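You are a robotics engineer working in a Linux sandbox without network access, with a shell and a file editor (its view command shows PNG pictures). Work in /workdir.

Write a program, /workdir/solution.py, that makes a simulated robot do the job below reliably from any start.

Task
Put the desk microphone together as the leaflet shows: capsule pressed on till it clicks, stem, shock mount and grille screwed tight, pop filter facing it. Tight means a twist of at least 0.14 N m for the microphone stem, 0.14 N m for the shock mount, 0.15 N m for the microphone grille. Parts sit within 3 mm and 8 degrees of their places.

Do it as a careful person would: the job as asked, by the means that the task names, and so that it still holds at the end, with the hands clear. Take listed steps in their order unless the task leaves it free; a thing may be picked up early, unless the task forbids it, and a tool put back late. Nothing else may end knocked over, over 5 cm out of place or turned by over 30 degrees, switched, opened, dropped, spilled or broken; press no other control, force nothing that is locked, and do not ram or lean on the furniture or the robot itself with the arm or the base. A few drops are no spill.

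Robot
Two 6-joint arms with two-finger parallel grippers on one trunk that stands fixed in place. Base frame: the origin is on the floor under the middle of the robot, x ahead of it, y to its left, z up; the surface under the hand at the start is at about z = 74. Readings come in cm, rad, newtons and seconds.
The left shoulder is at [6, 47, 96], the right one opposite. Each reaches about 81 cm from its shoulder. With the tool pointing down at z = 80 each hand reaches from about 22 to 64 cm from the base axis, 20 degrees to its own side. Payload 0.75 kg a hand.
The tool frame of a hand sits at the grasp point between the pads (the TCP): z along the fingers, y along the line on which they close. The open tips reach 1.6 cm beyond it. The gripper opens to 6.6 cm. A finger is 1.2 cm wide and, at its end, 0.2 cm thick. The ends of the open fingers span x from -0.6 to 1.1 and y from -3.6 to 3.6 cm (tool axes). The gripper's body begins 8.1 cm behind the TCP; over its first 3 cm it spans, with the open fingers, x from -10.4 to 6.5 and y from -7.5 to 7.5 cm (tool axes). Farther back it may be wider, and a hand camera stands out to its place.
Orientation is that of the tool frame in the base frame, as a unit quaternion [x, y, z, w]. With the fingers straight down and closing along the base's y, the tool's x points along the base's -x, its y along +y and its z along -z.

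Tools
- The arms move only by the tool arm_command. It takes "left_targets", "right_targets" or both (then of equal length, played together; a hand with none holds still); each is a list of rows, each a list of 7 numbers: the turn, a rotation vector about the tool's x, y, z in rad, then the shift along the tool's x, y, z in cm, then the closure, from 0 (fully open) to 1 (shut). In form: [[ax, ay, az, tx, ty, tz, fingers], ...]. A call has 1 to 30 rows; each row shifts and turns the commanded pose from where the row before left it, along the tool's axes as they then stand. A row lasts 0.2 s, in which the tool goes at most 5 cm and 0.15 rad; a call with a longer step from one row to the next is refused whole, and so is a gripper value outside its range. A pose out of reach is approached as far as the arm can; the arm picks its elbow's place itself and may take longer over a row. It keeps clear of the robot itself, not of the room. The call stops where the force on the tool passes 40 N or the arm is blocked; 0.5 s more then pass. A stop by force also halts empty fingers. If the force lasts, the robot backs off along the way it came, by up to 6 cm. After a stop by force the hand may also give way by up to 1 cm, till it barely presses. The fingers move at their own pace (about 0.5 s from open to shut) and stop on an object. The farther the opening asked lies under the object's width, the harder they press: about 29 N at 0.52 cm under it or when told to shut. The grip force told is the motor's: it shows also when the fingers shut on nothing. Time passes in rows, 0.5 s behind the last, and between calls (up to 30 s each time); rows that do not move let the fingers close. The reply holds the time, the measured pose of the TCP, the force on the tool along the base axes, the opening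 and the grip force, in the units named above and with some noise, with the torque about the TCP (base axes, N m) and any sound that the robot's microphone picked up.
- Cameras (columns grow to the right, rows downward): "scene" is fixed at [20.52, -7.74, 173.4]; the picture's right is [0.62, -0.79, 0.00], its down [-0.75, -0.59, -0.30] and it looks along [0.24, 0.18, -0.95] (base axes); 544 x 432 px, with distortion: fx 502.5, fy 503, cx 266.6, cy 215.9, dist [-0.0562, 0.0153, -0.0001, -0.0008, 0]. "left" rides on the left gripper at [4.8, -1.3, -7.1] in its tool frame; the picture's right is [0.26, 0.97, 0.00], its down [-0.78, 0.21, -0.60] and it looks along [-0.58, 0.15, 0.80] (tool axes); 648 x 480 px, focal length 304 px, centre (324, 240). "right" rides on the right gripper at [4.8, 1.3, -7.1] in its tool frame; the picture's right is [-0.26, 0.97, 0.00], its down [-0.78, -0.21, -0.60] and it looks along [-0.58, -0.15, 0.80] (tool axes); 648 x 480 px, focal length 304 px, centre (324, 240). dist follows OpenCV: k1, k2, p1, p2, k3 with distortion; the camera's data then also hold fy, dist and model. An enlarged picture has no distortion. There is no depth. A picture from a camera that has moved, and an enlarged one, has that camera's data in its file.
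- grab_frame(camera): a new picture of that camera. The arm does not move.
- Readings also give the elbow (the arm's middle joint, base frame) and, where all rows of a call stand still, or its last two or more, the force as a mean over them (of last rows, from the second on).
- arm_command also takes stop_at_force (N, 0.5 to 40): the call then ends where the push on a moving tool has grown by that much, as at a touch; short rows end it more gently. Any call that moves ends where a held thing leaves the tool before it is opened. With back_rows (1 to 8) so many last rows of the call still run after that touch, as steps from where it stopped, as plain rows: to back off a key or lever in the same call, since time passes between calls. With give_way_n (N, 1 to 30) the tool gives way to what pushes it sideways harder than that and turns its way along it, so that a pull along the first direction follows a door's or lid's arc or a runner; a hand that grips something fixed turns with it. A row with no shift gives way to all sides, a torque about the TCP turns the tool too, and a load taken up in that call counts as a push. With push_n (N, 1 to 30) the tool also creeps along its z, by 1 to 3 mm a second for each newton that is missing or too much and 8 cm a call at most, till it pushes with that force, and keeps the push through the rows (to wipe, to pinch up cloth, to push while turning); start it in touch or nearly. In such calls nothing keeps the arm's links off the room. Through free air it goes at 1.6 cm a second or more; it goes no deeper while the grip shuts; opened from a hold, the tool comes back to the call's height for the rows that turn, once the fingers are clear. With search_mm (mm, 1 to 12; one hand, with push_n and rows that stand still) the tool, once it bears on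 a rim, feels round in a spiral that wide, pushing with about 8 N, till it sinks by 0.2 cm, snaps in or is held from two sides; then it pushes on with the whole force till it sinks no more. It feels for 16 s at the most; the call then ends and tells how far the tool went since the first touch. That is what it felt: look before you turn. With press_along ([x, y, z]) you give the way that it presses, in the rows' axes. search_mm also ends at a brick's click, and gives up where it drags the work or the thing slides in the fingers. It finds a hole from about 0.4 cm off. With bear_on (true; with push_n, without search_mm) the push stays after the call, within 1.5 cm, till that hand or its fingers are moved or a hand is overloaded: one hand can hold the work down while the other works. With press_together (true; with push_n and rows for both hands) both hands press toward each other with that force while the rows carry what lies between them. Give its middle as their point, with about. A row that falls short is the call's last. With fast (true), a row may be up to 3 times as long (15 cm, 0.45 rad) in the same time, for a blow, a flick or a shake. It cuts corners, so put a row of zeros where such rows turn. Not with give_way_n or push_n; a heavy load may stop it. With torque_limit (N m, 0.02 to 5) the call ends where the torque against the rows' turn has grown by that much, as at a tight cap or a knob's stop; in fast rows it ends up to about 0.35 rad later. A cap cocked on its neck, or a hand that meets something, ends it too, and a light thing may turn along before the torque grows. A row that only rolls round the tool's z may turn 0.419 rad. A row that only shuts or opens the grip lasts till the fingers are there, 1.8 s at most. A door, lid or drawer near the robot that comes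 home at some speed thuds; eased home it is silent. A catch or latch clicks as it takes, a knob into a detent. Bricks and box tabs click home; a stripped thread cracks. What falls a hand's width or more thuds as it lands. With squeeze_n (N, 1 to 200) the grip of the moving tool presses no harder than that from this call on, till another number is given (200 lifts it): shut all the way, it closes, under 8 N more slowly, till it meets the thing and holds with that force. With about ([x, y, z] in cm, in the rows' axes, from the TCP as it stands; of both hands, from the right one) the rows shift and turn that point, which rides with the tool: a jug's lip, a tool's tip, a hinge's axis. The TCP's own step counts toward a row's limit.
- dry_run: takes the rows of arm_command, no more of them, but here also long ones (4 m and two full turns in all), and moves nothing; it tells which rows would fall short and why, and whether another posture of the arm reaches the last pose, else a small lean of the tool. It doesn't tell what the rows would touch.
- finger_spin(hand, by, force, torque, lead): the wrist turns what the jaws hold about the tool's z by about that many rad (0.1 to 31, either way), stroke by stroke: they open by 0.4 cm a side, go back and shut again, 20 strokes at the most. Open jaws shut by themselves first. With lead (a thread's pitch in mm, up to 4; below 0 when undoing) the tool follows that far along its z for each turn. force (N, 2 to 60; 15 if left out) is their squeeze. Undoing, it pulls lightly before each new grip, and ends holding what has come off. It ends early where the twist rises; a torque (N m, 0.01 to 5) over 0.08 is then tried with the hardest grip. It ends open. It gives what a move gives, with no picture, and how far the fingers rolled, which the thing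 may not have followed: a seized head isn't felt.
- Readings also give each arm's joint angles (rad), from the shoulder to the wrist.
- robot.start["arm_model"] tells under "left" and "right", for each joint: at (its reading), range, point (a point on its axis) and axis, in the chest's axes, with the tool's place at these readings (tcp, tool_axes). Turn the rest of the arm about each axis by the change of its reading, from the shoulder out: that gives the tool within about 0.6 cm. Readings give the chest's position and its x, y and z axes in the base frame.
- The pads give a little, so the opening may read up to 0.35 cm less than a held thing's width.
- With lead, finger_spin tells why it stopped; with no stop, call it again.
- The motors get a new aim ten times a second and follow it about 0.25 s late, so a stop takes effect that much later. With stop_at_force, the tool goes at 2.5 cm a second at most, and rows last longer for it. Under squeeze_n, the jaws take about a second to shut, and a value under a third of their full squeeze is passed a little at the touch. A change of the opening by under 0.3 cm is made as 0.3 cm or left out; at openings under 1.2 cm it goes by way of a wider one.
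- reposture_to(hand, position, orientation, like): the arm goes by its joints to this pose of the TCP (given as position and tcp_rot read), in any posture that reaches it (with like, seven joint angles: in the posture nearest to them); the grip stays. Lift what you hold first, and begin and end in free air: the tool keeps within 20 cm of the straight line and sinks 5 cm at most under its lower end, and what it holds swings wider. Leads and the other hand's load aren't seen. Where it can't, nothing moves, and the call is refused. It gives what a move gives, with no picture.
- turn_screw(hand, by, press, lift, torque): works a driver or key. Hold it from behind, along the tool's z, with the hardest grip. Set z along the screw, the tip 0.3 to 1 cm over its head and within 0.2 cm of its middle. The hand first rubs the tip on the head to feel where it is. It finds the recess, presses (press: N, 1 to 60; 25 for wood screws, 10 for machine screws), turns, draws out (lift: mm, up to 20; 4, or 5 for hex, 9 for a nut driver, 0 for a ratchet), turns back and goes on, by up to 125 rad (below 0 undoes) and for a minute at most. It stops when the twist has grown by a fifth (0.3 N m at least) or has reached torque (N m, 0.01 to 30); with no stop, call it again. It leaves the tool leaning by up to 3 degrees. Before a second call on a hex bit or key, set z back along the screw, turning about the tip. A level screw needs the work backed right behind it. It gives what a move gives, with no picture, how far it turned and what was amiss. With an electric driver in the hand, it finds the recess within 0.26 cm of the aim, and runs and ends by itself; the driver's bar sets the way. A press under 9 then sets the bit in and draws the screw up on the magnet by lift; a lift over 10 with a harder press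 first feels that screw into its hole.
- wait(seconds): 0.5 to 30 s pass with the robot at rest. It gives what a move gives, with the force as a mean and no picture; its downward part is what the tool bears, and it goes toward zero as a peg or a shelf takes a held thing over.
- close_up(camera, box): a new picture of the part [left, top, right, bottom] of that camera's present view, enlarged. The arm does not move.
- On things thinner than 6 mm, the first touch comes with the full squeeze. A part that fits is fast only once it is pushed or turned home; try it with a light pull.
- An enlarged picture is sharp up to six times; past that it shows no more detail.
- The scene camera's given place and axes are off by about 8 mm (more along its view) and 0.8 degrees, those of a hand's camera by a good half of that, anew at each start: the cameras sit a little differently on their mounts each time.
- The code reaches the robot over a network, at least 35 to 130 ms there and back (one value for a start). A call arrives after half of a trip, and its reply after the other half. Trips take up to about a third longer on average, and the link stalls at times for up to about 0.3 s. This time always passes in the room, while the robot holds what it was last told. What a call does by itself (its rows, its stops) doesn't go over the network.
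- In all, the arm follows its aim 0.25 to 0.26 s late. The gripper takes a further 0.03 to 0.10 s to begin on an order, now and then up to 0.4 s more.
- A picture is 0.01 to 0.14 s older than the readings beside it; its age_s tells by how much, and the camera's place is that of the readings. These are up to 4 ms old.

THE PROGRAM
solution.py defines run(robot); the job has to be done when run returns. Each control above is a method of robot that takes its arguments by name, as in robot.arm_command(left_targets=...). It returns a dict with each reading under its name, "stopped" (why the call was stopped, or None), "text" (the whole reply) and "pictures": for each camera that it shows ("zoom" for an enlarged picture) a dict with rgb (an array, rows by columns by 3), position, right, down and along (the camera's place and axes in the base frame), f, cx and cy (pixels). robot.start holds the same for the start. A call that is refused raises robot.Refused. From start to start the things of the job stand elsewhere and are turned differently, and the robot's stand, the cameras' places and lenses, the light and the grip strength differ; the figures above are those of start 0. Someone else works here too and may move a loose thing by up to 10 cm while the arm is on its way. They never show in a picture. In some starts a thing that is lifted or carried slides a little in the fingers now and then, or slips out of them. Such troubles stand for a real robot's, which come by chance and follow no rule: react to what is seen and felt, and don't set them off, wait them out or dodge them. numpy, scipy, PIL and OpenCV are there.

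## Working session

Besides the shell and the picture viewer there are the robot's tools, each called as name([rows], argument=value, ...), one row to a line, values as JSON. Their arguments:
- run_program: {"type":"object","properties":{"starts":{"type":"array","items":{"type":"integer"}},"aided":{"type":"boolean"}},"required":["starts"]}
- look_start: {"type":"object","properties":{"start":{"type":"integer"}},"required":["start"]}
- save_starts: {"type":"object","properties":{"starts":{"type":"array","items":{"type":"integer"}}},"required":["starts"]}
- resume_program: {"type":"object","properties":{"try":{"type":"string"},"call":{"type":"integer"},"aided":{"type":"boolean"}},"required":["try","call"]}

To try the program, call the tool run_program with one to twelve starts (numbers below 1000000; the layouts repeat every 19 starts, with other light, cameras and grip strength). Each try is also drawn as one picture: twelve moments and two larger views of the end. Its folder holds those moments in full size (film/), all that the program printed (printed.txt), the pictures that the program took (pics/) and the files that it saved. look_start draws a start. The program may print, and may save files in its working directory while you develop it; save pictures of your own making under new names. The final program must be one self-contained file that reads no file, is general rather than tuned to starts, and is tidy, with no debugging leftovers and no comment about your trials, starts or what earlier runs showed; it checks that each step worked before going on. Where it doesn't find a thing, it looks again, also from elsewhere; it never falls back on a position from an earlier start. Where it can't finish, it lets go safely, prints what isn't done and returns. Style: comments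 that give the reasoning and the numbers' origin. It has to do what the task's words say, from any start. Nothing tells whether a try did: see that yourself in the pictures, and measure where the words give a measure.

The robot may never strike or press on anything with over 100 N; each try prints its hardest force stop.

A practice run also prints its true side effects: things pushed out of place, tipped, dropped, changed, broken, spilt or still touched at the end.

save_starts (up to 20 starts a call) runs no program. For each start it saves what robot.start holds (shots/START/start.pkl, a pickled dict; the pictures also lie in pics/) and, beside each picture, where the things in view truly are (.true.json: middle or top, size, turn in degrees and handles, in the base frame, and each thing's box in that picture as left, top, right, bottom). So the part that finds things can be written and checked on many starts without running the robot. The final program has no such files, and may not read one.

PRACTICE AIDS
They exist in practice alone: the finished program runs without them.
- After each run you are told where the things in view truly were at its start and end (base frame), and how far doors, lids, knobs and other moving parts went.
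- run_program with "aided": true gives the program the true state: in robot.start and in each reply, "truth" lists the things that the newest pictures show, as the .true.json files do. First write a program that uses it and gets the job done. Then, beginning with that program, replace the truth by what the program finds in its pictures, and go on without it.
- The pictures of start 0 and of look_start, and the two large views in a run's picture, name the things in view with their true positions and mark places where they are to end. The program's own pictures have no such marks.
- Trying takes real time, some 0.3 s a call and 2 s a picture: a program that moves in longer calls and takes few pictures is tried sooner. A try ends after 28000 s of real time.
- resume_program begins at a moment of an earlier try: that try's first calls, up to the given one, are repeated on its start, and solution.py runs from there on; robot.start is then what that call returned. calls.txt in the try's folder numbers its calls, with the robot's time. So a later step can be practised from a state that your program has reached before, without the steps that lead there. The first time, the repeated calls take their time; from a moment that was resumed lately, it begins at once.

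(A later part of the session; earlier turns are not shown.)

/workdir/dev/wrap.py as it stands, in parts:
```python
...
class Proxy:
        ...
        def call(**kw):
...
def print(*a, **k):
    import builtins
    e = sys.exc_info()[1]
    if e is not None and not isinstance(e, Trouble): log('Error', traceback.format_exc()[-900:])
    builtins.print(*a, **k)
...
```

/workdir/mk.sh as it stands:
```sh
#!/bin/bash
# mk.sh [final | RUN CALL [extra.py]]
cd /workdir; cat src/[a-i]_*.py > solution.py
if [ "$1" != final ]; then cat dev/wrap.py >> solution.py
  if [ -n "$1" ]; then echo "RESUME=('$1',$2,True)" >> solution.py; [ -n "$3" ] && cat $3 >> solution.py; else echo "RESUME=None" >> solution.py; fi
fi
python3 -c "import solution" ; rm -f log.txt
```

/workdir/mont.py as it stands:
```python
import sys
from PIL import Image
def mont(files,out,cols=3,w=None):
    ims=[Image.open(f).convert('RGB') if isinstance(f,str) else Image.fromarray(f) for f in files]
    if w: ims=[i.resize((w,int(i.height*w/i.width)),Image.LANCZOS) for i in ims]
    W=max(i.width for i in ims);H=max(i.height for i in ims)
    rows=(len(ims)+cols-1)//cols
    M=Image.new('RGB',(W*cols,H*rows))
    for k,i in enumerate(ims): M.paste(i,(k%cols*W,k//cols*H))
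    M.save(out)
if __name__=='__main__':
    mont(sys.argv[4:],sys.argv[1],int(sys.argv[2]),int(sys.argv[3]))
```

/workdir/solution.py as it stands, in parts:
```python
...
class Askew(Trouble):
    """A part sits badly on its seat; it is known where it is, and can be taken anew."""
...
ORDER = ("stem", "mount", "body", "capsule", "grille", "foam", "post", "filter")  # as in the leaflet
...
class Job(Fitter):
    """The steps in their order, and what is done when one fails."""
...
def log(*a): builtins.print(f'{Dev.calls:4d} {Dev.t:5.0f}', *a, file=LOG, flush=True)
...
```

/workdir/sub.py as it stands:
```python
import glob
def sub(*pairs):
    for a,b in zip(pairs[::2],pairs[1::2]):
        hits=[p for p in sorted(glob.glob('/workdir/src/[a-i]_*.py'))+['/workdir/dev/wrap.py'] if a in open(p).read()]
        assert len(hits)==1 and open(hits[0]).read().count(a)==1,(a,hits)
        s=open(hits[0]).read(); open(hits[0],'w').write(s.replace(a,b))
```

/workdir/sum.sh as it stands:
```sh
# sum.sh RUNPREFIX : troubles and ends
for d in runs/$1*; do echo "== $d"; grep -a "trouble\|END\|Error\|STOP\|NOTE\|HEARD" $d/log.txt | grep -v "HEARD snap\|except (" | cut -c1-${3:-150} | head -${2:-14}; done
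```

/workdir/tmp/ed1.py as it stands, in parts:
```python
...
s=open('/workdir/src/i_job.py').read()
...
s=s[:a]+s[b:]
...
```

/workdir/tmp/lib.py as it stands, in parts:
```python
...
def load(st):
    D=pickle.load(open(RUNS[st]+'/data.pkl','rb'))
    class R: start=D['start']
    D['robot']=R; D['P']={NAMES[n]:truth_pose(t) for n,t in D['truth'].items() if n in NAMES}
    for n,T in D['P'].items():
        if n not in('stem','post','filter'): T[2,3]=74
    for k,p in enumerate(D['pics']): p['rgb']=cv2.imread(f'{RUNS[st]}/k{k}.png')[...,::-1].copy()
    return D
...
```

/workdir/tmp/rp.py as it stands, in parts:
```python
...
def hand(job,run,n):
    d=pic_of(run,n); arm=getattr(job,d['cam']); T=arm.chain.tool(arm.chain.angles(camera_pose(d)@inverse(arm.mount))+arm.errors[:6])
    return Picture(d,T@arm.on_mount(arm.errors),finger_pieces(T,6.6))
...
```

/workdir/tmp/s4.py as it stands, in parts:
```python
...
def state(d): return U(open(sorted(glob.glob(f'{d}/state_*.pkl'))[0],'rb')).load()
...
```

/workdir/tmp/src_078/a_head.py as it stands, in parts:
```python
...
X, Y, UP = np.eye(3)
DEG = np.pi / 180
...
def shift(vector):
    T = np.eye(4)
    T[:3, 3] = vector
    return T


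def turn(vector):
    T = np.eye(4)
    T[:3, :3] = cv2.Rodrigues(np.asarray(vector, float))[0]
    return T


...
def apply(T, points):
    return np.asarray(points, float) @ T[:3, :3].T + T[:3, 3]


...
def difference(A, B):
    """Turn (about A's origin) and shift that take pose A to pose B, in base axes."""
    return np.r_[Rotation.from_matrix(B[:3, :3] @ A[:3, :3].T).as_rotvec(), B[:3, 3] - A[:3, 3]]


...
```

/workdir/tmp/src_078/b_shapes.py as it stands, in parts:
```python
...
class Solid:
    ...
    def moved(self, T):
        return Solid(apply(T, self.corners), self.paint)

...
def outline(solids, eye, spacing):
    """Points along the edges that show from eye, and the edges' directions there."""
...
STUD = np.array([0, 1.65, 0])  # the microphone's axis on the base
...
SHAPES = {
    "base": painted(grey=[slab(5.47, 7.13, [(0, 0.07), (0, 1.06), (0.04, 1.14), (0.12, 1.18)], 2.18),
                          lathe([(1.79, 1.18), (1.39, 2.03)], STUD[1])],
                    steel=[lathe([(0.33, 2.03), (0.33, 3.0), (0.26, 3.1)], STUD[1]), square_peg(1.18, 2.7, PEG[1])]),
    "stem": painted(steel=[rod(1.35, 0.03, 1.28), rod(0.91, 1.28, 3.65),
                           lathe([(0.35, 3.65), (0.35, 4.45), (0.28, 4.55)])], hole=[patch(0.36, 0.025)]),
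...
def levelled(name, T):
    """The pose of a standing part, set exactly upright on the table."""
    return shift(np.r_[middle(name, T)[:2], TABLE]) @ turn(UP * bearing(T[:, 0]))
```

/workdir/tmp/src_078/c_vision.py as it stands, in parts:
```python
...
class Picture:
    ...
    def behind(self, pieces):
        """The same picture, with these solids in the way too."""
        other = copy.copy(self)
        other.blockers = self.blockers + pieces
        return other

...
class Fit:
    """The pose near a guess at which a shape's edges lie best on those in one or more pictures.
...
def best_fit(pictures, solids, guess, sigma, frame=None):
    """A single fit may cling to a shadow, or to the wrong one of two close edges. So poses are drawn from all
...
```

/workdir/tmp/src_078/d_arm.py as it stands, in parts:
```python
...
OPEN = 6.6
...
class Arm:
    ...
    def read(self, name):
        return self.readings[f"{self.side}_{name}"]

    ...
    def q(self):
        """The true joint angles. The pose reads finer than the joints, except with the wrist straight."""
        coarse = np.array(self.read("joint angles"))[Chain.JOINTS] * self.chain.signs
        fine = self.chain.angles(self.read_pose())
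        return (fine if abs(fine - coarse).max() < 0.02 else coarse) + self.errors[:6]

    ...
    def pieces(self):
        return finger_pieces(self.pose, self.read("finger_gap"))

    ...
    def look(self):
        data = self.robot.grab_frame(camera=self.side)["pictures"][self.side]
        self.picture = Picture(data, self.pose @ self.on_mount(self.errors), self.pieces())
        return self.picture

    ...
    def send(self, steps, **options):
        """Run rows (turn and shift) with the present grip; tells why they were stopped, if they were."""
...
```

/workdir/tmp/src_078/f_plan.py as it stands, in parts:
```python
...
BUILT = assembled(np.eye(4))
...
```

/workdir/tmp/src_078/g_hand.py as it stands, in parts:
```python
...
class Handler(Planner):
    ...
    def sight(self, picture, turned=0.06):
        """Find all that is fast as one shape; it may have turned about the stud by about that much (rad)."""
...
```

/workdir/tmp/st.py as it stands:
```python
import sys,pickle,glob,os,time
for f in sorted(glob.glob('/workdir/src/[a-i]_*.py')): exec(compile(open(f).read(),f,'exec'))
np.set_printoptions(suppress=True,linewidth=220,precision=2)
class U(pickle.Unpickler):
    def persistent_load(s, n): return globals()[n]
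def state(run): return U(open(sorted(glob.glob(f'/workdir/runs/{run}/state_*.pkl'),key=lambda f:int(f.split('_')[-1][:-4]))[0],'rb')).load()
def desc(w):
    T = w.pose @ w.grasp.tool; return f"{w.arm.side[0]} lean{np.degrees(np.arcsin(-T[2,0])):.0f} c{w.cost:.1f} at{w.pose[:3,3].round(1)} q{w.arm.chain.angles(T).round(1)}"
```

View /workdir/tmp/o.png

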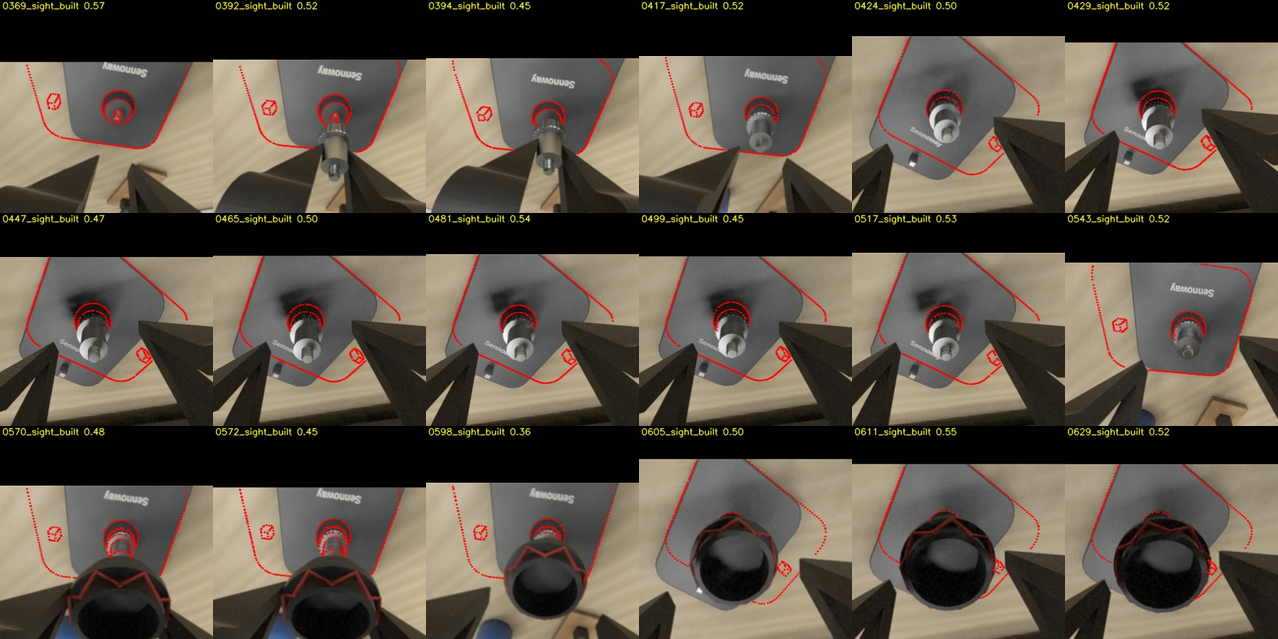

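```bash
cd /workdir; export OMP_NUM_THREADS=1 OPENBLAS_NUM_THREADS=1; python3 - <<'E'
from sub import sub
sub('''    def sight(self, picture, turned=0.06):
        """Find all that is fast as one shape; it may have turned about the stud by about that much (rad)."""
        base = levelled("base", self.poses["base"])
        solids = [solid.moved(BUILT[name]) for name in self.fast for solid in SHAPES[name]]
        fit = best_fit([picture.behind(self.pieces(self.fast))], solids, base, [0.01, 0.01, turned, 0.4, 0.4, 0.25],
                       shift(apply(base, STUD)))
''','''    def sight(self, picture, swing=0):
        """Find all that is fast as one shape; it may have turned about the stud by up to swing (degrees).

        The stud is equally far from three of the base's sides, so a quarter turn off fits half of the outline.
        """
        base, picture = levelled("base", self.poses["base"]), picture.behind(self.pieces(self.fast))
        solids = [solid.moved(BUILT[name]) for name in self.fast for solid in SHAPES[name]]
        fits = {angle: best_fit([picture], solids, base @ shift(STUD) @ turn(UP * angle * DEG) @ shift(-STUD),
                                [0.01, 0.01, 0.06, 0.4, 0.4, 0.25], shift(apply(base, STUD)))
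                for angle in range(-swing, swing + 1, 10)}
        fit = fits[max(fits, key=lambda angle: (fits[angle].merit - 0.3) * fits[angle].length - abs(angle) / 20)]
''',
'self.sight(self.look(arm), 0.3)','self.sight(self.look(arm), 90)',
'self.sight(self.look(arm), 0.25)','self.sight(self.look(arm), 40)',
'''        self.gap = min(gap, OPEN)
        if self.send([np.zeros(6)]):  # foam that gives in the grip counts as lost, which stops the call early
            self.send([np.zeros(6)])
''','''        """The gripper is late at times, and foam that gives in the grip counts as lost, which stops the call."""
        self.gap, still = min(gap, OPEN), [np.zeros(6)]
        if self.send(still) or (abs(self.read("finger_gap") - self.gap) > 0.3 and self.read("gripper_force") < 5):
            self.send(still)
''')
E
cat > tmp/t76.py <<'E'
exec(open('/workdir/tmp/rp.py').read())
k=0
for f in sorted(glob.glob('/workdir/runs/07[78]*/fits/*sight*.pkl')):
    d=pickle.load(open(f,'rb'))
    if d['sigma'][2]<.1: continue
    k+=1
    if k%2!=int(sys.argv[1]): continue
    run=f.split('/')[3]; n=int(os.path.basename(f)[:4]); job=state(run); job.fast=job.built=d['fast']; job.poses={m:d['guess']@BUILT[m] for m in job.fast}
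    p=hand(job,run,n); t=time.time()
    try: job.sight(p,90 if d['sigma'][2]>.27 else 40); r=''
    except Trouble as e: r=e
    solids=[s.moved(BUILT[m]) for m in job.fast for s in SHAPES[m]]; q=lambda T:Fit([p],solids,T,[.001]*6,.05).quality
    print(run,n,job.fast[-1],d['sigma'][2],'old',round(difference(d['guess'],d['fit'])[2]/DEG,1),round(q(d['fit']),2),'new',round(difference(d['guess'],job.poses['base'])[2]/DEG,1),round(q(job.poses['base']),2),r,f'{time.time()-t:.0f}s',flush=True)
E
(timeout 570 python3 tmp/t76.py 0 > tmp/ez0.txt 2>&1 & timeout 570 python3 tmp/t76.py 1 > tmp/ez1.txt 2>&1; wait); sort tmp/ez[01].txt | cut -c5-
```

```text
start67 1080 capsule 0.25 old 0.2 0.44 new 0.3 0.63  14s
start67 316 base 0.3 old -3.8 0.87 new -3.8 0.88  10s
start67 555 base 0.25 old -0.3 0.62 new -0.2 0.76  5s
start67 744 stem 0.25 old -8.7 0.36 new -8.9 0.37  6s
start68 1001 capsule 0.25 old -0.4 0.25 new -0.4 0.56  15s
start68 271 base 0.3 old 16.4 0.54 new 16.4 0.79  10s
start68 510 base 0.25 old -2.6 0.48 new -2.6 0.81  5s
start68 684 stem 0.25 old -0.2 0.55 new -0.3 0.57  6s
start69 185 base 0.3 old 8.3 0.27 new 8.3 0.76  11s
start69 378 base 0.25 old -2.2 0.17 new -2.1 0.81  6s
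start69 600 stem 0.25 old -4.0 0.62 new -4.1 0.62  8s
start69 918 capsule 0.25 old 0.2 0.51 new 0.2 0.57  16s
start70 1383 capsule 0.25 old 0.0 0.27 new 0.0 0.54  16s
start70 257 base 0.3 old -39.1 0.62 new -39.2 0.83  12s
start70 285 base 0.3 old -2.6 0.62 new -2.5 0.76  12s
start70 457 base 0.25 old -0.2 0.34 new -0.1 0.77  6s
start70 633 stem 0.25 old -0.7 0.2 new 0.2 0.42  8s
start71 1066 capsule 0.25 old 0.0 0.25 new 0.4 0.67  15s
start71 289 base 0.3 old 7.6 0.76 new 7.5 0.79  13s
start71 472 base 0.25 old -0.1 0.79 new -0.1 0.83  6s
start71 643 stem 0.25 old -1.1 0.55 new -0.9 0.59  8s
start72 183 base 0.3 old 29.6 0.86 new 29.6 0.86  12s
start72 350 base 0.25 old -0.0 0.66 new 0.1 0.83  7s
start72 549 stem 0.25 old 0.1 0.41 new 0.1 0.57  8s
start72 876 capsule 0.25 old 0.0 0.41 new 0.0 0.62  16s
start73 228 base 0.3 old -13.6 0.29 new -13.6 0.88  11s
start73 398 base 0.25 old -0.0 0.65 new 0.0 0.79  6s
start73 572 stem 0.25 old -5.2 0.29 new -5.0 0.4  8s
start73 957 capsule 0.25 old 0.1 0.39 new 0.2 0.55  15s
start74 221 base 0.3 old 20.5 0.76 new 20.5 0.85  12s
start74 248 base 0.3 old -2.2 0.6 new -2.1 0.81  12s
start74 431 base 0.25 old -1.9 0.56 new -1.8 0.82  6s
start74 600 stem 0.25 old -1.9 0.59 new -1.9 0.63  8s
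start74 942 capsule 0.25 old -0.1 0.25 new -0.1 0.66  15s
start75 225 base 0.3 old -7.7 0.28 new -7.8 0.89  12s
start75 405 base 0.25 old -0.4 0.46 new -0.4 0.8  6s
start75 590 stem 0.25 old -2.5 0.43 new -2.6 0.48  9s
start75 917 capsule 0.25 old 0.3 0.36 new 0.2 0.64  16s
start76 1129 capsule 0.25 old 0.1 0.58 new 0.2 0.62  13s
start76 369 base 0.3 old 38.1 0.54 new -51.8 0.86  13s
start76 543 base 0.25 old -0.0 0.48 new -0.0 0.47  5s
start76 724 stem 0.25 old -3.7 0.29 new -30.4 0.31  7s
start76 789 stem 0.25 old -1.6 0.26 new -1.7 0.56  7s
start77 1032 capsule 0.25 old -0.2 0.29 new -0.3 0.65  14s
start77 226 base 0.3 old 37.5 0.57 new 37.5 0.84  10s
start77 458 base 0.25 old -0.4 0.37 new -0.4 0.77  5s
start77 631 stem 0.25 old -0.6 0.54 new -0.5 0.64  6s
start78 262 base 0.3 old 5.0 0.67 new 5.0 0.79  10s
start78 456 base 0.25 old -1.3 0.37 new -1.4 0.81  6s
start78 630 stem 0.25 old -0.0 0.56 new -0.1 0.57  7s
start78 990 capsule 0.25 old -0.3 0.22 new -0.4 0.61  15s
```

```bash
cd /workdir; sed -n 1,94p src/d_arm.py; sed -n 1,20p src/e_cell.py; sed -n 1,30p src/a_head.py; python3 -m pyflakes --version 2>/dev/null
```

```text
# ---------------------------------------------------------------- the arms

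OPEN = 6.6
LINK_RADIUS = 4.5
# The robot's bench. Dry runs stop the fingertips at x = 17.3 and z = 83.3; the rest allows for the readings' errors.
BENCH = Solid(list(itertools.product((-30, 18), (-70, 70), (0, 84))))


def about(axis, angles):
    """Rotation matrices about y (axis 1) or z (axis 2), for one angle or many."""
    R = np.zeros(np.shape(angles) + (3, 3))
    i, j = (axis + 1) % 3, (axis + 2) % 3
    R[..., axis, axis] = 1
    R[..., i, i] = R[..., j, j] = np.cos(angles)
    R[..., j, i] = np.sin(angles)
    R[..., i, j] = -np.sin(angles)
    return R


class Chain:
    """An arm's geometry: shoulder swing and lift, elbow, and a ball wrist (twist, bend, roll).

    The left arm reads its swing, twist and roll the other way round; here both count like the right.
    """

    JOINTS = [0, 1, 3, 4, 5, 6]  # the readings' third joint is fixed

    def __init__(self, model, chest):
        points = np.array(model["point"]) + chest
        self.shoulder = points[1]
        upper = points[3] - points[1]
        self.lengths = norm(np.array([upper, points[5] - points[3], model["tcp"] + chest - points[5]]))
        self.kink = np.arccos(upper[2] / self.lengths[0]) - model["at"][1]
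        self.signs = np.where([1, 0, 0, 1, 0, 1], model["axis"][0][2], 1)
        # The ranges less a margin for the zero errors; it is least at the shoulder's lift, which far reaches need.
        margin = np.array([0.2, 0.05, 0.2, 0.2, 0.2, 0.2])
        self.limits = np.array(model["range"])[self.JOINTS].T + [margin, -margin]
        self.limits[0, 4] = 0.25  # with the wrist near straight, small turns take wild swings of twist and roll

    def links(self, q):
        """The elbow's and the wrist's places and the tool's pose, for one set of angles or many."""
        q = np.moveaxis(q, -1, 0)
        swing = about(2, q[0])
        forearm = swing @ about(1, q[1] + q[2])
        elbow = self.shoulder + self.lengths[0] * (swing @ about(1, q[1] + self.kink))[..., 2]
        wrist = elbow + self.lengths[1] * forearm[..., 2]
        T = np.zeros(q.shape[1:] + (4, 4)) + np.eye(4)
        T[..., :3, :3] = forearm @ about(2, q[3]) @ about(1, q[4]) @ about(2, q[5])
        T[..., :3, 3] = wrist + self.lengths[2] * T[..., :3, 2]
        return elbow, wrist, T

    def tool(self, q):
        return self.links(q)[2]

    def to_wrist(self, T):
        return T[..., :3, 3] - self.lengths[2] * T[..., :3, 2] - self.shoulder

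    def spare(self, T):
        """How much farther the arm could stretch at that tool pose."""
        return self.lengths[:2].sum() - norm(self.to_wrist(T))

    def angles(self, T):
        """The joint angles for one tool pose or many (stretching as far as it goes)."""
        wrist, (upper, fore, _) = self.to_wrist(T), self.lengths
        elbow = np.arccos(np.clip((norm(wrist) ** 2 - upper ** 2 - fore ** 2) / (2 * upper * fore), -1, 1))
        lift = (np.arctan2(norm(wrist[..., :2]), wrist[..., 2])
                - np.arctan2(fore * np.sin(elbow), upper + fore * np.cos(elbow)))
        R = about(1, -lift - elbow) @ about(2, -bearing(wrist)) @ T[..., :3, :3]
        twist = bearing(R[..., 2])
        R = about(2, -twist) @ R
        return np.stack([bearing(wrist), lift - self.kink, elbow + self.kink, twist,
                         np.arctan2(R[..., 0, 2], R[..., 2, 2]), np.arctan2(R[..., 1, 0], R[..., 1, 1])], -1)

    def reaches(self, T, spare=0.4):
        """Whether the joints are in range at that tool pose, with so much stretch left."""
        q = self.angles(T)
        return (self.spare(T) >= spare) & ((q > self.limits[0]) & (q < self.limits[1])).all(-1)

    def within(self, T, spare=1.0):
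        """The pose, drawn level toward the shoulder as far as it takes to leave that much stretch."""
        wrist = self.to_wrist(T)
        most = np.sqrt(max((self.lengths[:2].sum() - spare) ** 2 - wrist[2] ** 2, 0))
        return shift(wrist * [1, 1, 0] * min(0, most / norm(wrist[:2]) - 1)) @ T

    def backed(self, T, distance):
        """The pose from which the hand comes in to T: steeper than a leaning hand points, to pass over things."""
        direction = UP - T[:3, 2]
        return self.within(shift(distance * direction / norm(direction)) @ T, min(1, self.spare(T)))


class Arm:
    """One arm and its camera, moved in true poses: the readings corrected by the calibration."""



# ---------------------------------------------------------------- the work place

ORDER = ("stem", "mount", "body", "capsule", "grille", "foam", "post", "filter")  # as in the leaflet
# The tilts of a part on its side. The mount and the filter also rest on the edges of their foot and their cup or disc.
LYING = dict.fromkeys(ORDER, [90 * DEG]) | {"stem": [100 * DEG], "mount": [90 * DEG, 54 * DEG],
                                            "filter": [93 * DEG, 58 * DEG]}
CELLS = grid(np.arange(20, 84), np.arange(-46, 47)) + UP * TABLE


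def stances(name, fallen):
    """The headings and tilts in which to look for a part. The stem is laid out lying, the others standing."""
    standing = [(heading, 0) for heading in np.arange(0, 360, 360 if name in ROUND else 8) * DEG]
    if name not in ORDER or not (fallen or name == "stem"):
        return standing
    lying = list(itertools.product(np.arange(0, 360, 12) * DEG, LYING[name]))
    return standing + lying + [(0, np.pi)] * (name in CUPS)


"""Put the desk microphone together, in the leaflet's order.

The scene camera finds the parts. Each arm then calibrates itself on pictures of the base, because its
readings are off by degrees and the joints take a part from about 0.15 cm only. The base is slid to where
the right hand can stand upright over it. Each part is then fetched, measured in the fingers, felt onto
its seat, screwed or pressed home, and looked at again.

Units: cm, rad, N. A pose is a 4 x 4 matrix in the base frame.
"""
import collections
import contextlib
import copy
import itertools
import math

import cv2
import numpy as np
from scipy.ndimage import binary_erosion, distance_transform_edt
from scipy.optimize import least_squares
from scipy.spatial import ConvexHull, KDTree
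from scipy.spatial.transform import Rotation

TABLE = 74.0
X, Y, UP = np.eye(3)
DEG = np.pi / 180


class Trouble(Exception):
    """A step did not go as planned; the caller looks again and retries."""
```

```bash
cd /workdir; cat tmp/inject.py; cat > tmp/inject2.py <<'E'

# ---- forced failures
import random as _r
class Inj2: rng = None; fail = None; fake = None
def _setup(job):
    if Inj2.rng is None:
        Inj2.rng = _r.Random(int(abs(job.robot.start['left_position'][0]) * 1000 + job.robot.start['right_force'][0] * 10))
        Inj2.fail = set(Inj2.rng.sample([n for n in ORDER if n != 'foam'], 2)); Inj2.fake = {Inj2.rng.choice(['post', 'filter', 'filter'])}
        log('INJECT2', Inj2.fail, Inj2.fake)
_feel = Job.feel
def feel(job, arm, name, goal):
    _setup(job)
    return False if name in Inj2.fail else _feel(job, arm, name, goal)
Job.feel = feel
_unload = Job.unload
def unload(job, arm):
    Inj2.fail.discard(arm.load) if Inj2.fail else 0; log('UNLOAD', arm.load); _unload(job, arm)
Job.unload = unload
_confirm = Job.confirm
def confirm(job, arm, name):
    _confirm(job, arm, name); _setup(job)
    if name in Inj2.fake:
        Inj2.fake.discard(name); job.built.remove(name); job.poses[name] = shift([0, .3, .7]) @ job.poses[name] @ turn(X * .1)
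        raise Askew('FAKE askew ' + name)
Job.confirm = confirm
E
cp -r src tmp/src_079; ./mk.sh; cat tmp/inject2.py >> solution.py; python3 -c "import solution"; awk 'length>120 {print FILENAME": "FNR": "length}' src/*.py
```

```text
_insert = Job.insert
def insert(job, name, way):
    if not hasattr(job, 'todo'):
        job.rng = np.random.default_rng(int(abs(job.poses['base'][0, 3]) * 1000)); job.todo = {str(job.rng.choice(['stem', 'body', 'grille', 'capsule', 'grille'])), str(job.rng.choice(['post', 'filter', 'filter']))}
    if name in job.todo:
        job.todo.remove(name); arm = way.arm; job.carried.add(name)
        path = job.route(arm, arm.chain.angles(arm.chain.within(shift(4 * UP) @ way.pose @ way.grasp.tool, .3))); k = int(job.rng.integers(2, max(3, len(path) - 2) if job.rng.random() < .3 else 5))
        arm.follow(path[:k]); z = (arm.pose @ arm.held)[:3, 3]; arm.gap = OPEN; arm.follow(path[k:k + 2]); arm.fingers(0); job.robot.wait(seconds=3); job.robot.grab_frame(camera='scene')
        log('RESULT DROP', name, 'from', z, 'to', tr(name))
        raise Trouble('dropped')
    _insert(job, name, way)
Job.insert = insert
_recover = Job.recover
def recover(job):
    if Dev.calls > 2600: raise SystemExit
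    _recover(job)
Job.recover = recover
```

run_program(starts=[79,80,81,82,83,84], aided=true)

```text
start 79: the program ran to its end; ended at 2295 s after 1461 calls; force stops 0; side effects: none; picture: runs/079_start79/film.png
truly, at the start (base frame, cm): microphone base middle [51.7, -1.0, 75.6], turned 105.0 degrees; microphone body middle [54.5, 12.0, 78.6], turned 58.0 degrees; foam windshield middle [37.8, -22.9, 76.8], turned -97.0 degrees; pop filter post middle [56.9, -15.5, 81.0], turned -73.0 degrees; pop filter middle [59.4, -23.6, 80.2], turned -73.0 degrees; microphone stem middle [32.4, -2.0, 75.2], turned 54.0 degrees; shock mount middle [38.3, 8.6, 76.2], turned -92.0 degrees; microphone capsule middle [29.8, 8.3, 74.9], turned -103.0 degrees; microphone grille middle [34.8, -13.9, 76.2], turned 7.0 degrees; red sign letter middle [42.5, 26.0, 77.6], turned -98.0 degrees; peg board middle [58.4, -20.3, 75.2], turned -73.0 degrees; pink sign letter middle [43.0, 35.5, 77.6], turned -75.0 degrees
truly, at the end (base frame, cm): microphone base middle [38.4, -15.0, 75.6], turned 107.0 degrees; microphone body middle [36.8, -15.5, 86.1], turned -4.0 degrees; foam windshield middle [36.8, -15.5, 92.4], turned -77.0 degrees; pop filter post middle [43.1, -13.5, 81.1], turned 108.0 degrees; pop filter middle [43.1, -13.5, 90.5], turned -73.0 degrees; microphone stem middle [36.8, -15.4, 78.5], turned -59.0 degrees; shock mount middle [36.8, -15.4, 82.1], turned -140.0 degrees; purple sign letter middle [42.5, 45.0, 77.6], turned -102.0 degrees; orange sign letter middle [43.0, 54.5, 77.6], turned 80.0 degrees; pink sign letter middle [43.0, 35.5, 77.6], turned -75.0 degrees; wooden grip middle [48.0, -66.0, 77.7], turned -90.0 degrees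; red sign letter middle [42.5, 26.0, 77.6], turned -98.0 degrees; sign rail middle [53.0, 45.0, 75.5], turned -90.0 degrees; grey sign letter middle [63.0, 40.0, 77.6], turned -85.0 degrees; yellow sign letter middle [63.5, 50.0, 77.6], turned -78.0 degrees
Looking again: the grille is not where it was expected.
Looking again: the capsule doesn't find its seat.
Looking again: the post doesn't find its seat.

start 80: the program ran to its end; ended at 2004 s after 1303 calls; force stops 0; side effects: none; picture: runs/079_start80/film.png
truly, at the start (base frame, cm): microphone base middle [55.4, -5.2, 75.6], turned -95.0 degrees; microphone body middle [46.5, 9.6, 78.6], turned 46.0 degrees; foam windshield middle [41.4, -7.9, 76.8], turned 164.0 degrees; pop filter post middle [56.7, -17.4, 81.0], turned -91.0 degrees; pop filter middle [56.5, -25.9, 80.2], turned -91.0 degrees; microphone stem middle [40.7, -25.1, 75.2], turned -80.0 degrees; shock mount middle [60.2, 8.2, 76.2], turned 172.0 degrees; microphone capsule middle [50.1, -25.6, 74.9], turned 136.0 degrees; microphone grille middle [32.6, 4.1, 76.2], turned -2.0 degrees; red sign letter middle [42.5, 26.0, 77.6], turned -98.0 degrees; peg board middle [56.6, -22.4, 75.2], turned -91.0 degrees; pink sign letter middle [43.0, 35.5, 77.6], turned -75.0 degrees; green sign letter middle [63.5, 30.0, 77.6], turned 105.0 degrees; purple sign letter middle [42.5, 45.0, 77.6], turned -102.0 degrees
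truly, at the end (base frame, cm): microphone base middle [37.8, -7.5, 75.6], turned -114.0 degrees; microphone body middle [39.2, -8.2, 86.1], turned 61.0 degrees; foam windshield middle [39.3, -8.2, 92.4], turned 150.0 degrees; pop filter post middle [33.2, -5.5, 81.1], turned -113.0 degrees; pop filter middle [33.3, -5.5, 90.5], turned -114.0 degrees; shock mount middle [39.3, -8.2, 82.1], turned -143.0 degrees; microphone capsule middle [39.2, -8.2, 90.9], turned -129.0 degrees; microphone grille middle [39.2, -8.2, 91.6], turned -18.0 degrees; purple sign letter middle [42.5, 45.0, 77.6], turned -102.0 degrees; orange sign letter middle [43.0, 54.5, 77.6], turned 80.0 degrees; pink sign letter middle [43.0, 35.5, 77.6], turned -75.0 degrees; red sign letter middle [42.5, 26.0, 77.6], turned -98.0 degrees; wooden grip middle [48.0, -66.0, 77.7], turned -90.0 degrees; sign rail middle [53.0, 45.0, 75.5], turned -90.0 degrees; grey sign letter middle [63.0, 40.0, 77.6], turned -85.0 degrees
Looking again: the mount doesn't find its seat.
Looking again: the mount is not where it was expected.
Looking again: the capsule doesn't find its seat.

start 81: the program ran to its end; ended at 2272 s after 1465 calls; force stops 0; side effects: none; picture: runs/079_start81/film.png
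truly, at the start (base frame, cm): microphone base middle [57.2, 2.5, 75.6], turned 179.0 degrees; microphone body middle [46.3, 17.9, 78.6], turned -167.0 degrees; foam windshield middle [30.7, -17.6, 76.8], turned -76.0 degrees; pop filter post middle [52.4, -12.8, 81.0], turned -68.0 degrees; pop filter middle [55.5, -20.7, 80.2], turned -68.0 degrees; microphone stem middle [63.2, 21.4, 75.2], turned -177.0 degrees; shock mount middle [28.3, -6.6, 76.2], turned 103.0 degrees; microphone capsule middle [46.7, 7.8, 74.9], turned -121.0 degrees; microphone grille middle [39.9, 2.7, 76.2], turned 67.0 degrees; red sign letter middle [42.5, 26.0, 77.6], turned -98.0 degrees; pink sign letter middle [43.0, 35.5, 77.6], turned -75.0 degrees; peg board middle [54.2, -17.4, 75.2], turned -68.0 degrees; green sign letter middle [63.5, 30.0, 77.6], turned 105.0 degrees
truly, at the end (base frame, cm): microphone base middle [37.2, -4.8, 75.6], turned 160.0 degrees; microphone body middle [36.7, -6.3, 86.1], turned 41.0 degrees; foam windshield middle [36.6, -6.4, 92.4], turned -64.0 degrees; pop filter post middle [38.9, -0.1, 81.1], turned 160.0 degrees; pop filter middle [38.9, -0.2, 90.5], turned -21.0 degrees; shock mount middle [36.7, -6.3, 82.1], turned 80.0 degrees; purple sign letter middle [42.5, 45.0, 77.6], turned -102.0 degrees; orange sign letter middle [43.0, 54.5, 77.6], turned 80.0 degrees; pink sign letter middle [43.0, 35.5, 77.6], turned -75.0 degrees; blue sign letter middle [42.5, 64.0, 77.6], turned -80.0 degrees; wooden grip middle [48.0, -66.0, 77.7], turned -90.0 degrees; red sign letter middle [42.5, 26.0, 77.6], turned -98.0 degrees; sign rail middle [53.0, 45.0, 75.5], turned -90.0 degrees; grey sign letter middle [63.0, 40.0, 77.6], turned -85.0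 degrees; yellow sign letter middle [63.5, 50.0, 77.6], turned -78.0 degrees
Looking again: the body doesn't find its seat.
Looking again: the filter doesn't find its seat.

start 82: the program ran to its end; ended at 2053 s after 1301 calls; force stops 0; side effects: none; picture: runs/079_start82/film.png
truly, at the start (base frame, cm): microphone base middle [59.1, 6.3, 75.6], turned 90.0 degrees; microphone body middle [34.4, 29.4, 78.6], turned 179.0 degrees; foam windshield middle [64.1, -18.4, 76.8], turned 171.0 degrees; pop filter post middle [54.7, -8.7, 81.0], turned -114.0 degrees; pop filter middle [51.2, -16.5, 80.2], turned -114.0 degrees; microphone stem middle [42.3, 4.9, 75.2], turned -173.0 degrees; shock mount middle [58.9, 19.3, 76.2], turned -32.0 degrees; microphone capsule middle [48.7, 25.4, 74.9], turned 28.0 degrees; microphone grille middle [42.6, 19.4, 76.2], turned 179.0 degrees; red sign letter middle [42.5, 36.0, 77.6], turned -98.0 degrees; pink sign letter middle [43.0, 45.5, 77.6], turned -75.0 degrees; green sign letter middle [63.5, 40.0, 77.6], turned 105.0 degrees; peg board middle [52.6, -13.3, 75.2], turned -114.0 degrees; purple sign letter middle [42.5, 55.0, 77.6], turned -102.0 degrees; grey sign letter middle [63.0, 50.0, 77.6], turned -85.0 degrees; sign rail middle [53.0, 55.0, 75.5], turned -90.0 degrees
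truly, at the end (base frame, cm): microphone base middle [32.1, -0.1, 75.6], turned 94.0 degrees; microphone body middle [30.5, -0.2, 86.1], turned 143.0 degrees; foam windshield middle [30.4, -0.1, 92.4], turned -176.0 degrees; pop filter post middle [37.0, 0.3, 81.1], turned 4.0 degrees; pop filter middle [37.0, 0.3, 90.5], turned -86.0 degrees; shock mount middle [30.5, -0.2, 82.1], turned 9.0 degrees; microphone grille middle [30.5, -0.2, 91.6], turned 126.0 degrees; pink sign letter middle [43.0, 45.5, 77.6], turned -75.0 degrees; red sign letter middle [42.5, 36.0, 77.6], turned -98.0 degrees; purple sign letter middle [42.5, 55.0, 77.6], turned -102.0 degrees; wooden grip middle [48.0, -56.0, 77.7], turned -90.0 degrees; orange sign letter middle [43.0, 64.5, 77.6], turned 80.0 degrees; sign rail middle [53.0, 55.0, 75.5], turned -90.0 degrees; grey sign letter middle [63.0, 50.0, 77.6], turned -85.0 degrees; green sign letter middle [63.5, 40.0, 77.6], turned 105.0 degrees
Looking again: the mount doesn't find its seat.
Looking again: the grille doesn't find its seat.

start 83: the program ran to its end; ended at 2032 s after 1327 calls; force stops 0; side effects: none; picture: runs/079_start83/film.png
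truly, at the start (base frame, cm): microphone base middle [52.6, -8.2, 75.6], turned -82.0 degrees; microphone body middle [57.4, 11.8, 78.6], turned -39.0 degrees; foam windshield middle [39.6, -20.7, 76.8], turned 145.0 degrees; pop filter post middle [55.5, -22.4, 81.0], turned -88.0 degrees; pop filter middle [55.7, -30.9, 80.2], turned -88.0 degrees; microphone stem middle [50.4, 11.0, 75.2], turned -110.0 degrees; shock mount middle [38.9, 6.9, 76.2], turned -66.0 degrees; microphone capsule middle [45.9, -33.3, 74.9], turned 72.0 degrees; microphone grille middle [65.7, -25.5, 76.2], turned 90.0 degrees; red sign letter middle [42.5, 21.0, 77.6], turned -98.0 degrees; peg board middle [55.6, -27.4, 75.2], turned -88.0 degrees; pink sign letter middle [43.0, 30.5, 77.6], turned -75.0 degrees
truly, at the end (base frame, cm): microphone base middle [35.8, -6.3, 75.6], turned -96.0 degrees; microphone body middle [37.4, -6.5, 86.1], turned -87.0 degrees; foam windshield middle [37.4, -6.6, 92.4], turned 150.0 degrees; pop filter post middle [30.9, -5.8, 81.1], turned -96.0 degrees; pop filter middle [30.8, -5.8, 90.5], turned -96.0 degrees; microphone stem middle [37.4, -6.5, 78.5], turned 56.0 degrees; shock mount middle [37.4, -6.5, 82.1], turned -90.0 degrees; microphone grille middle [37.4, -6.5, 91.6], turned 85.0 degrees; purple sign letter middle [42.5, 40.0, 77.6], turned -102.0 degrees; pink sign letter middle [43.0, 30.5, 77.6], turned -75.0 degrees; sign rail middle [53.0, 40.0, 75.5], turned -90.0 degrees; red sign letter middle [42.5, 21.0, 77.6], turned -98.0 degrees; wooden grip middle [48.0, -71.0, 77.7], turned -90.0 degrees; peg board middle [55.5, -27.6, 75.2], turned -89.0 degrees
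Looking again: the stem doesn't find its seat.
Looking again: the capsule doesn't find its seat.
Looking again: the foam is not where it was expected.

start 84: the program ran to its end; ended at 2116 s after 1414 calls; force stops 0; side effects: none; picture: runs/079_start84/film.png
truly, at the start (base frame, cm): microphone base middle [59.7, 5.0, 75.6], turned 93.0 degrees; microphone body middle [65.4, -10.7, 78.6], turned 140.0 degrees; foam windshield middle [36.9, 10.3, 76.8], turned 161.0 degrees; pop filter post middle [55.0, -9.5, 81.0], turned -102.0 degrees; pop filter middle [53.2, -17.9, 80.2], turned -102.0 degrees; microphone stem middle [30.6, 22.2, 75.2], turned -166.0 degrees; shock mount middle [38.8, 21.4, 76.2], turned -73.0 degrees; microphone capsule middle [48.0, 20.4, 74.9], turned 83.0 degrees; microphone grille middle [59.9, 20.8, 76.2], turned -119.0 degrees; red sign letter middle [42.5, 36.0, 77.6], turned -98.0 degrees; peg board middle [53.9, -14.4, 75.2], turned -102.0 degrees; pink sign letter middle [43.0, 45.5, 77.6], turned -75.0 degrees; green sign letter middle [63.5, 40.0, 77.6], turned 105.0 degrees; purple sign letter middle [42.5, 55.0, 77.6], turned -102.0 degrees; sign rail middle [53.0, 55.0, 75.5], turned -90.0 degrees; grey sign letter middle [63.0, 50.0, 77.6], turned -85.0 degrees
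truly, at the end (base frame, cm): microphone base middle [34.9, -1.8, 75.6], turned 78.0 degrees; microphone body middle [33.3, -1.5, 86.1], turned -110.0 degrees; foam windshield middle [33.2, -1.4, 92.4], turned 160.0 degrees; pop filter post middle [39.8, -2.9, 81.1], turned -12.0 degrees; pop filter middle [39.8, -2.9, 90.5], turned -102.0 degrees; shock mount middle [33.3, -1.5, 82.1], turned -104.0 degrees; pink sign letter middle [43.0, 45.5, 77.6], turned -75.0 degrees; purple sign letter middle [42.5, 55.0, 77.6], turned -102.0 degrees; red sign letter middle [42.5, 36.0, 77.6], turned -98.0 degrees; wooden grip middle [48.0, -56.0, 77.7], turned -90.0 degrees; orange sign letter middle [43.0, 64.5, 77.6], turned 80.0 degrees; sign rail middle [53.0, 55.0, 75.5], turned -90.0 degrees; grey sign letter middle [63.0, 50.0, 77.6], turned -85.0 degrees
Looking again: the body doesn't find its seat.
Looking again: the grille is not where it was expected.
Looking again: the grille doesn't find its seat.
```

```bash
cd /workdir; sh sum.sh 079 40 110 | grep -v "held thing left"; grep -a -A1 "UNLOAD" runs/079*/log.txt | grep -a "PUT\|let go" | cut -c6-120; grep -a -A12 "FAKE" runs/079*/log.txt | grep -a "there\|GRIP" | cut -c6-100; grep -a "stance" runs/079*/log.txt | sed 's/  */ /g' | cut -c10-110
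```

```text
== runs/079_start79
 138   295 !! trouble: the grille is not where it was expected
 823  1332 !! trouble: the capsule doesn't find its seat
1273  2000 !! trouble: the post doesn't find its seat
1384  2169 !! trouble: FAKE askew post
1461  2295 END ['base', 'stem', 'mount', 'body', 'capsule', 'grille', 'foam', 'post', 'filter'] cpu 493 real 2
== runs/079_start80
 402   646 !! trouble: the mount doesn't find its seat
 466   753 !! trouble: the mount is not where it was expected
 510   846 !! trouble: the mount is not on its seat
 514   861 !! trouble: the mount is not on its seat
 518   876 !! trouble: the mount is not on its seat
 809  1328 !! trouble: the capsule doesn't find its seat
1291  1975 !! trouble: FAKE askew filter
1303  2004 END ['base', 'stem', 'mount', 'body', 'capsule', 'grille', 'foam', 'post', 'filter'] cpu 460 real 2
== runs/079_start81
 718  1156 !! trouble: the body doesn't find its seat
1224  1891 !! trouble: FAKE askew post
1349  2071 !! trouble: the filter doesn't find its seat
1465  2272 END ['base', 'stem', 'mount', 'body', 'capsule', 'grille', 'foam', 'post', 'filter'] cpu 487 real 2
== runs/079_start82
 415   725 !! trouble: the mount doesn't find its seat
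 851  1409 !! trouble: the grille doesn't find its seat
1287  2020 !! trouble: FAKE askew filter
1301  2053 END ['base', 'stem', 'mount', 'body', 'capsule', 'grille', 'foam', 'post', 'filter'] cpu 430 real 2
== runs/079_start83
 247   463 !! trouble: the stem doesn't find its seat
 780  1234 !! trouble: the capsule doesn't find its seat
1114  1721 !! trouble: the foam is not where it was expected
1315  2003 !! trouble: FAKE askew filter
1327  2032 END ['base', 'stem', 'mount', 'body', 'capsule', 'grille', 'foam', 'post', 'filter'] cpu 451 real 2
== runs/079_start84
 641   997 !! trouble: the body doesn't find its seat
 854  1298 !! trouble: the grille is not where it was expected
 962  1484 !! trouble: the grille doesn't find its seat
1256  1911 !! trouble: the foam sits askew
1402  2085 !! trouble: FAKE askew filter
1414  2116 END ['base', 'stem', 'mount', 'body', 'capsule', 'grille', 'foam', 'post', 'filter'] cpu 450 real 2
079_start79/log.txt- 823  1332 PUT r lean20 c4.3 at[38. 10. 74.] q[ 1.1  1.2  0.7 -0.   1.   0. ]
079_start79/log.txt-1273  2000 PUT r lean20 c0.3 at[ 50. -32.  74.] q[ 0.4  0.4  1.9 -0.2  0.6  0.6]
079_start80/log.txt- 402   646 PUT l lean30 c1.4 at[38. 16. 74.] q[-1.   0.7  1.6  0.6  1.1 -2.2]
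079_start80/log.txt- 809  1328 PUT r lean0 c1.7 at[ 44. -23.  74.] q[ 0.6  0.7  1.6 -0.   0.8  0. ]
079_start81/log.txt- 718  1156 PUT l lean20 c0.2 at[50. 13. 74.] q[-0.7  0.7  1.4 -0.   0.7  0.1]
079_start81/log.txt-1349  2071 PUT r lean20 c0.5 at[ 41. -26.  74.] q[ 0.6  0.3  2.1 -0.4  0.6  0.9]
079_start82/log.txt- 415   725 PUT l lean-44 c5.8 at[ 38.2 -15.7  75.2] q[-1.   1.   1.1 -0.8  0.5 -2. ]
079_start82/log.txt- 851  1409 PUT l lean0 c0.0 at[41. 16. 74.] q[-0.7  0.7  1.5  0.   0.9 -0. ]
079_start83/log.txt- 247   463 PUT r lean20 c0.3 at[29.  7. 74.] q[ 1.1  0.8  1.3  0.1  0.7 -0.3]
079_start83/log.txt- 780  1234 PUT r lean0 c4.0 at[29.  7. 74.] q[ 1.2  1.1  0.7  0.   1.3 -1.4]
079_start84/log.txt- 641   997 PUT r lean40 c1.9 at[ 50. -32.  74.] q[ 0.1  0.9  1.2  0.6  1.5 -2.3]
079_start84/log.txt- 962  1484 PUT l lean20 c0.7 at[47. 22. 74.] q[-0.5  0.6  1.8 -0.5  0.6  1.1]
079_start79/log.txt-1399  2208    there post True
079_start79/log.txt-1399  2208 GRIP filter r lean10 c2.1 at[ 59.4 -23.6  75. ] q[ 0.4  1.   0.7
079_start80/log.txt-1302  1995    there filter True
079_start81/log.txt-1236  1919    there post True
079_start81/log.txt-1236  1919 GRIP filter r lean20 c1.1 at[ 55.8 -21.   75.1] q[ 0.4  0.9  0.9
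079_start82/log.txt-1299  2042    there filter True
079_start83/log.txt-1326  2022    there filter True
079_start84/log.txt-1413  2106    there filter True
start79/log.txt: 179 362 stance grille REFUTED ([28.0, -15.0, 76.2], 7.0, 0)
start79/log.txt: 187 396 stance grille 2 [-0.22 -0. -0.03] ([28.0, -15.0, 76.2], 7.0, 0)
start79/log.txt: 884 1431 stance capsule 2 [-0.18 0.04 -0.21] ([38.3, 10.1, 74.9], -111.0, 0)
start79/log.txt:1331 2086 stance post 0 [-0.08 0.03 -0.27] ([50.3, -32.0, 79.8], -90.0, 0)
start80/log.txt: 458 730 stance mount 1 [ 0.23 -0.07 -0.09] ([38.0, 16.1, 76.2], -96.0, 0)
start80/log.txt: 507 820 stance mount REFUTED ([35.1, 11.1, 76.2], -96.0, 0)
start80/log.txt: 525 899 stance mount 1 [ 0.29 -0. -0.13] ([35.1, 11.1, 76.2], -96.0, 0)
start80/log.txt: 866 1405 stance capsule 0 [ 0.29 -0.07 -0.15] ([43.8, -22.7, 74.9], 156.0, 0)
start81/log.txt: 778 1250 stance body 1 [ 0.38 -0.25 -0.18] ([49.9, 12.9, 78.6], 163.0, 0)
start81/log.txt:1410 2160 stance filter 0 [ 0.3 -0.11 -0.21] ([41.1, -25.8, 79.0], 180.0, 0)
start82/log.txt: 472 814 stance mount 57 [ 0.07 0.92 -0.16] ([37.4, -14.5, 76.4], 80.0, 57)
start82/log.txt: 908 1498 stance grille 2 [-0.27 0.76 -0.13] ([41.3, 15.1, 76.2], 180.0, 0)
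start83/log.txt: 305 547 stance stem 1 [ 0.95 -0.13 -0.25] ([28.2, 7.4, 76.3], 28.0, 0)
start83/log.txt: 839 1321 stance capsule 3 [ 0.98 -0.13 -0.29] ([28.0, 7.4, 74.9], 173.0, 0)
start83/log.txt:1154 1781 stance foam REFUTED ([45.8, -20.2, 76.8], 147.0, 0)
start83/log.txt:1160 1802 stance foam 4 [ 0.53 -0.5 -0.2 ] ([45.8, -20.2, 76.8], 147.0, 0)
start84/log.txt: 698 1078 stance body 1 [ 0.45 -0.3 0.07] ([49.4, -31.7, 78.6], -145.0, 0)
start84/log.txt: 896 1366 stance grille REFUTED ([62.0, 27.8, 76.2], -125.0, 0)
start84/log.txt: 902 1386 stance grille 3 [ 0.67 -0.16 -0.11] ([62.0, 27.8, 76.2], -125.0, 0)
start84/log.txt:1020 1570 stance grille 2 [ 0.72 -0.2 -0.12] ([46.5, 22.1, 76.2], -175.0, 0)
```

```bash
cd /workdir && cat mk.sh && ./mk.sh final && wc solution.py && tail -60 solution.py && diff <(cat src/*.py) solution.py && echo same
```

```text
#!/bin/bash
# mk.sh [final | RUN CALL [extra.py]]
cd /workdir; cat src/[a-i]_*.py > solution.py
if [ "$1" != final ]; then cat dev/wrap.py >> solution.py
  if [ -n "$1" ]; then echo "RESUME=('$1',$2,True)" >> solution.py; [ -n "$3" ] && cat $3 >> solution.py; else echo "RESUME=None" >> solution.py; fi
fi
python3 -c "import solution" ; rm -f log.txt
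  2225  15003 118709 solution.py
                    self.prepare(name)
                    if name not in self.built:
                        _, pick, put = self.carriage(name)
                        self.take(name, pick)
                        with self.blaming(self.misled, name, put):
                            self.insert(name, put)
                    self.fasten(name)
                    break
                self.recover()
                if name in RACKED:  # from above, the height and tilt of these thin parts are easily mistaken
                    self.check_seat(name)
                    self.require([name])
            else:
                raise Trouble(f"the {name} doesn't sit straight")
        self.use(None)

    def unload(self, arm):
        """Set the load down on a free spot, in whatever stance the present hold allows, or else where it was."""
        name, arm.load = arm.load, None  # holds are rated for an empty hand
        spots = self.spots(name, arm.pose[:3, 3])
        ways = (self.holds(name, resting(name, spot, *stance)).way(arm.way.key)
                for some in (spots[:12], spots[12::3]) for stance in stances(name, True)[::3] for spot in some)
        arm.load, way = name, next((way for way in ways if way.cost < np.inf), arm.way)
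        try:
            self.put(way)
        except Trouble:
            if arm.load and arm.read("finger_gap") > 0.3:
                arm.lower(arm.pose, arm.pose[2, 3] - TABLE)

    def recover(self):
        """Get both hands empty and clear, whatever they were doing."""
        for arm in reversed(self.arms):
            if arm.load and arm.read("finger_gap") > 0.3:
                self.unload(arm)
            if abs(arm.q - self.homes[arm]).max() > 0.1:
                self.let_go(arm, opening(arm.read("finger_gap")))
        self.use(None)
        for arm in self.arms:
            arm.fingers(OPEN)

    def persist(self):
        """After any trouble, let go, look at everything again and go on from what is found."""
        for attempt in range(20):
            try:
                if attempt:
                    self.recover()
                if not self.explored:
                    self.explore()
                elif attempt:
                    self.survey()
                return self.work()
            except Exception as trouble:  # also a refused call, or a picture in which nothing can be fitted
                print(f"Looking again: {trouble}.")
            self.recover()
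        print("Not done:", ", ".join(name for name in ORDER if name not in self.fast) or "taking the hands away")


def run(robot):
    Job(robot).persist()
same
```

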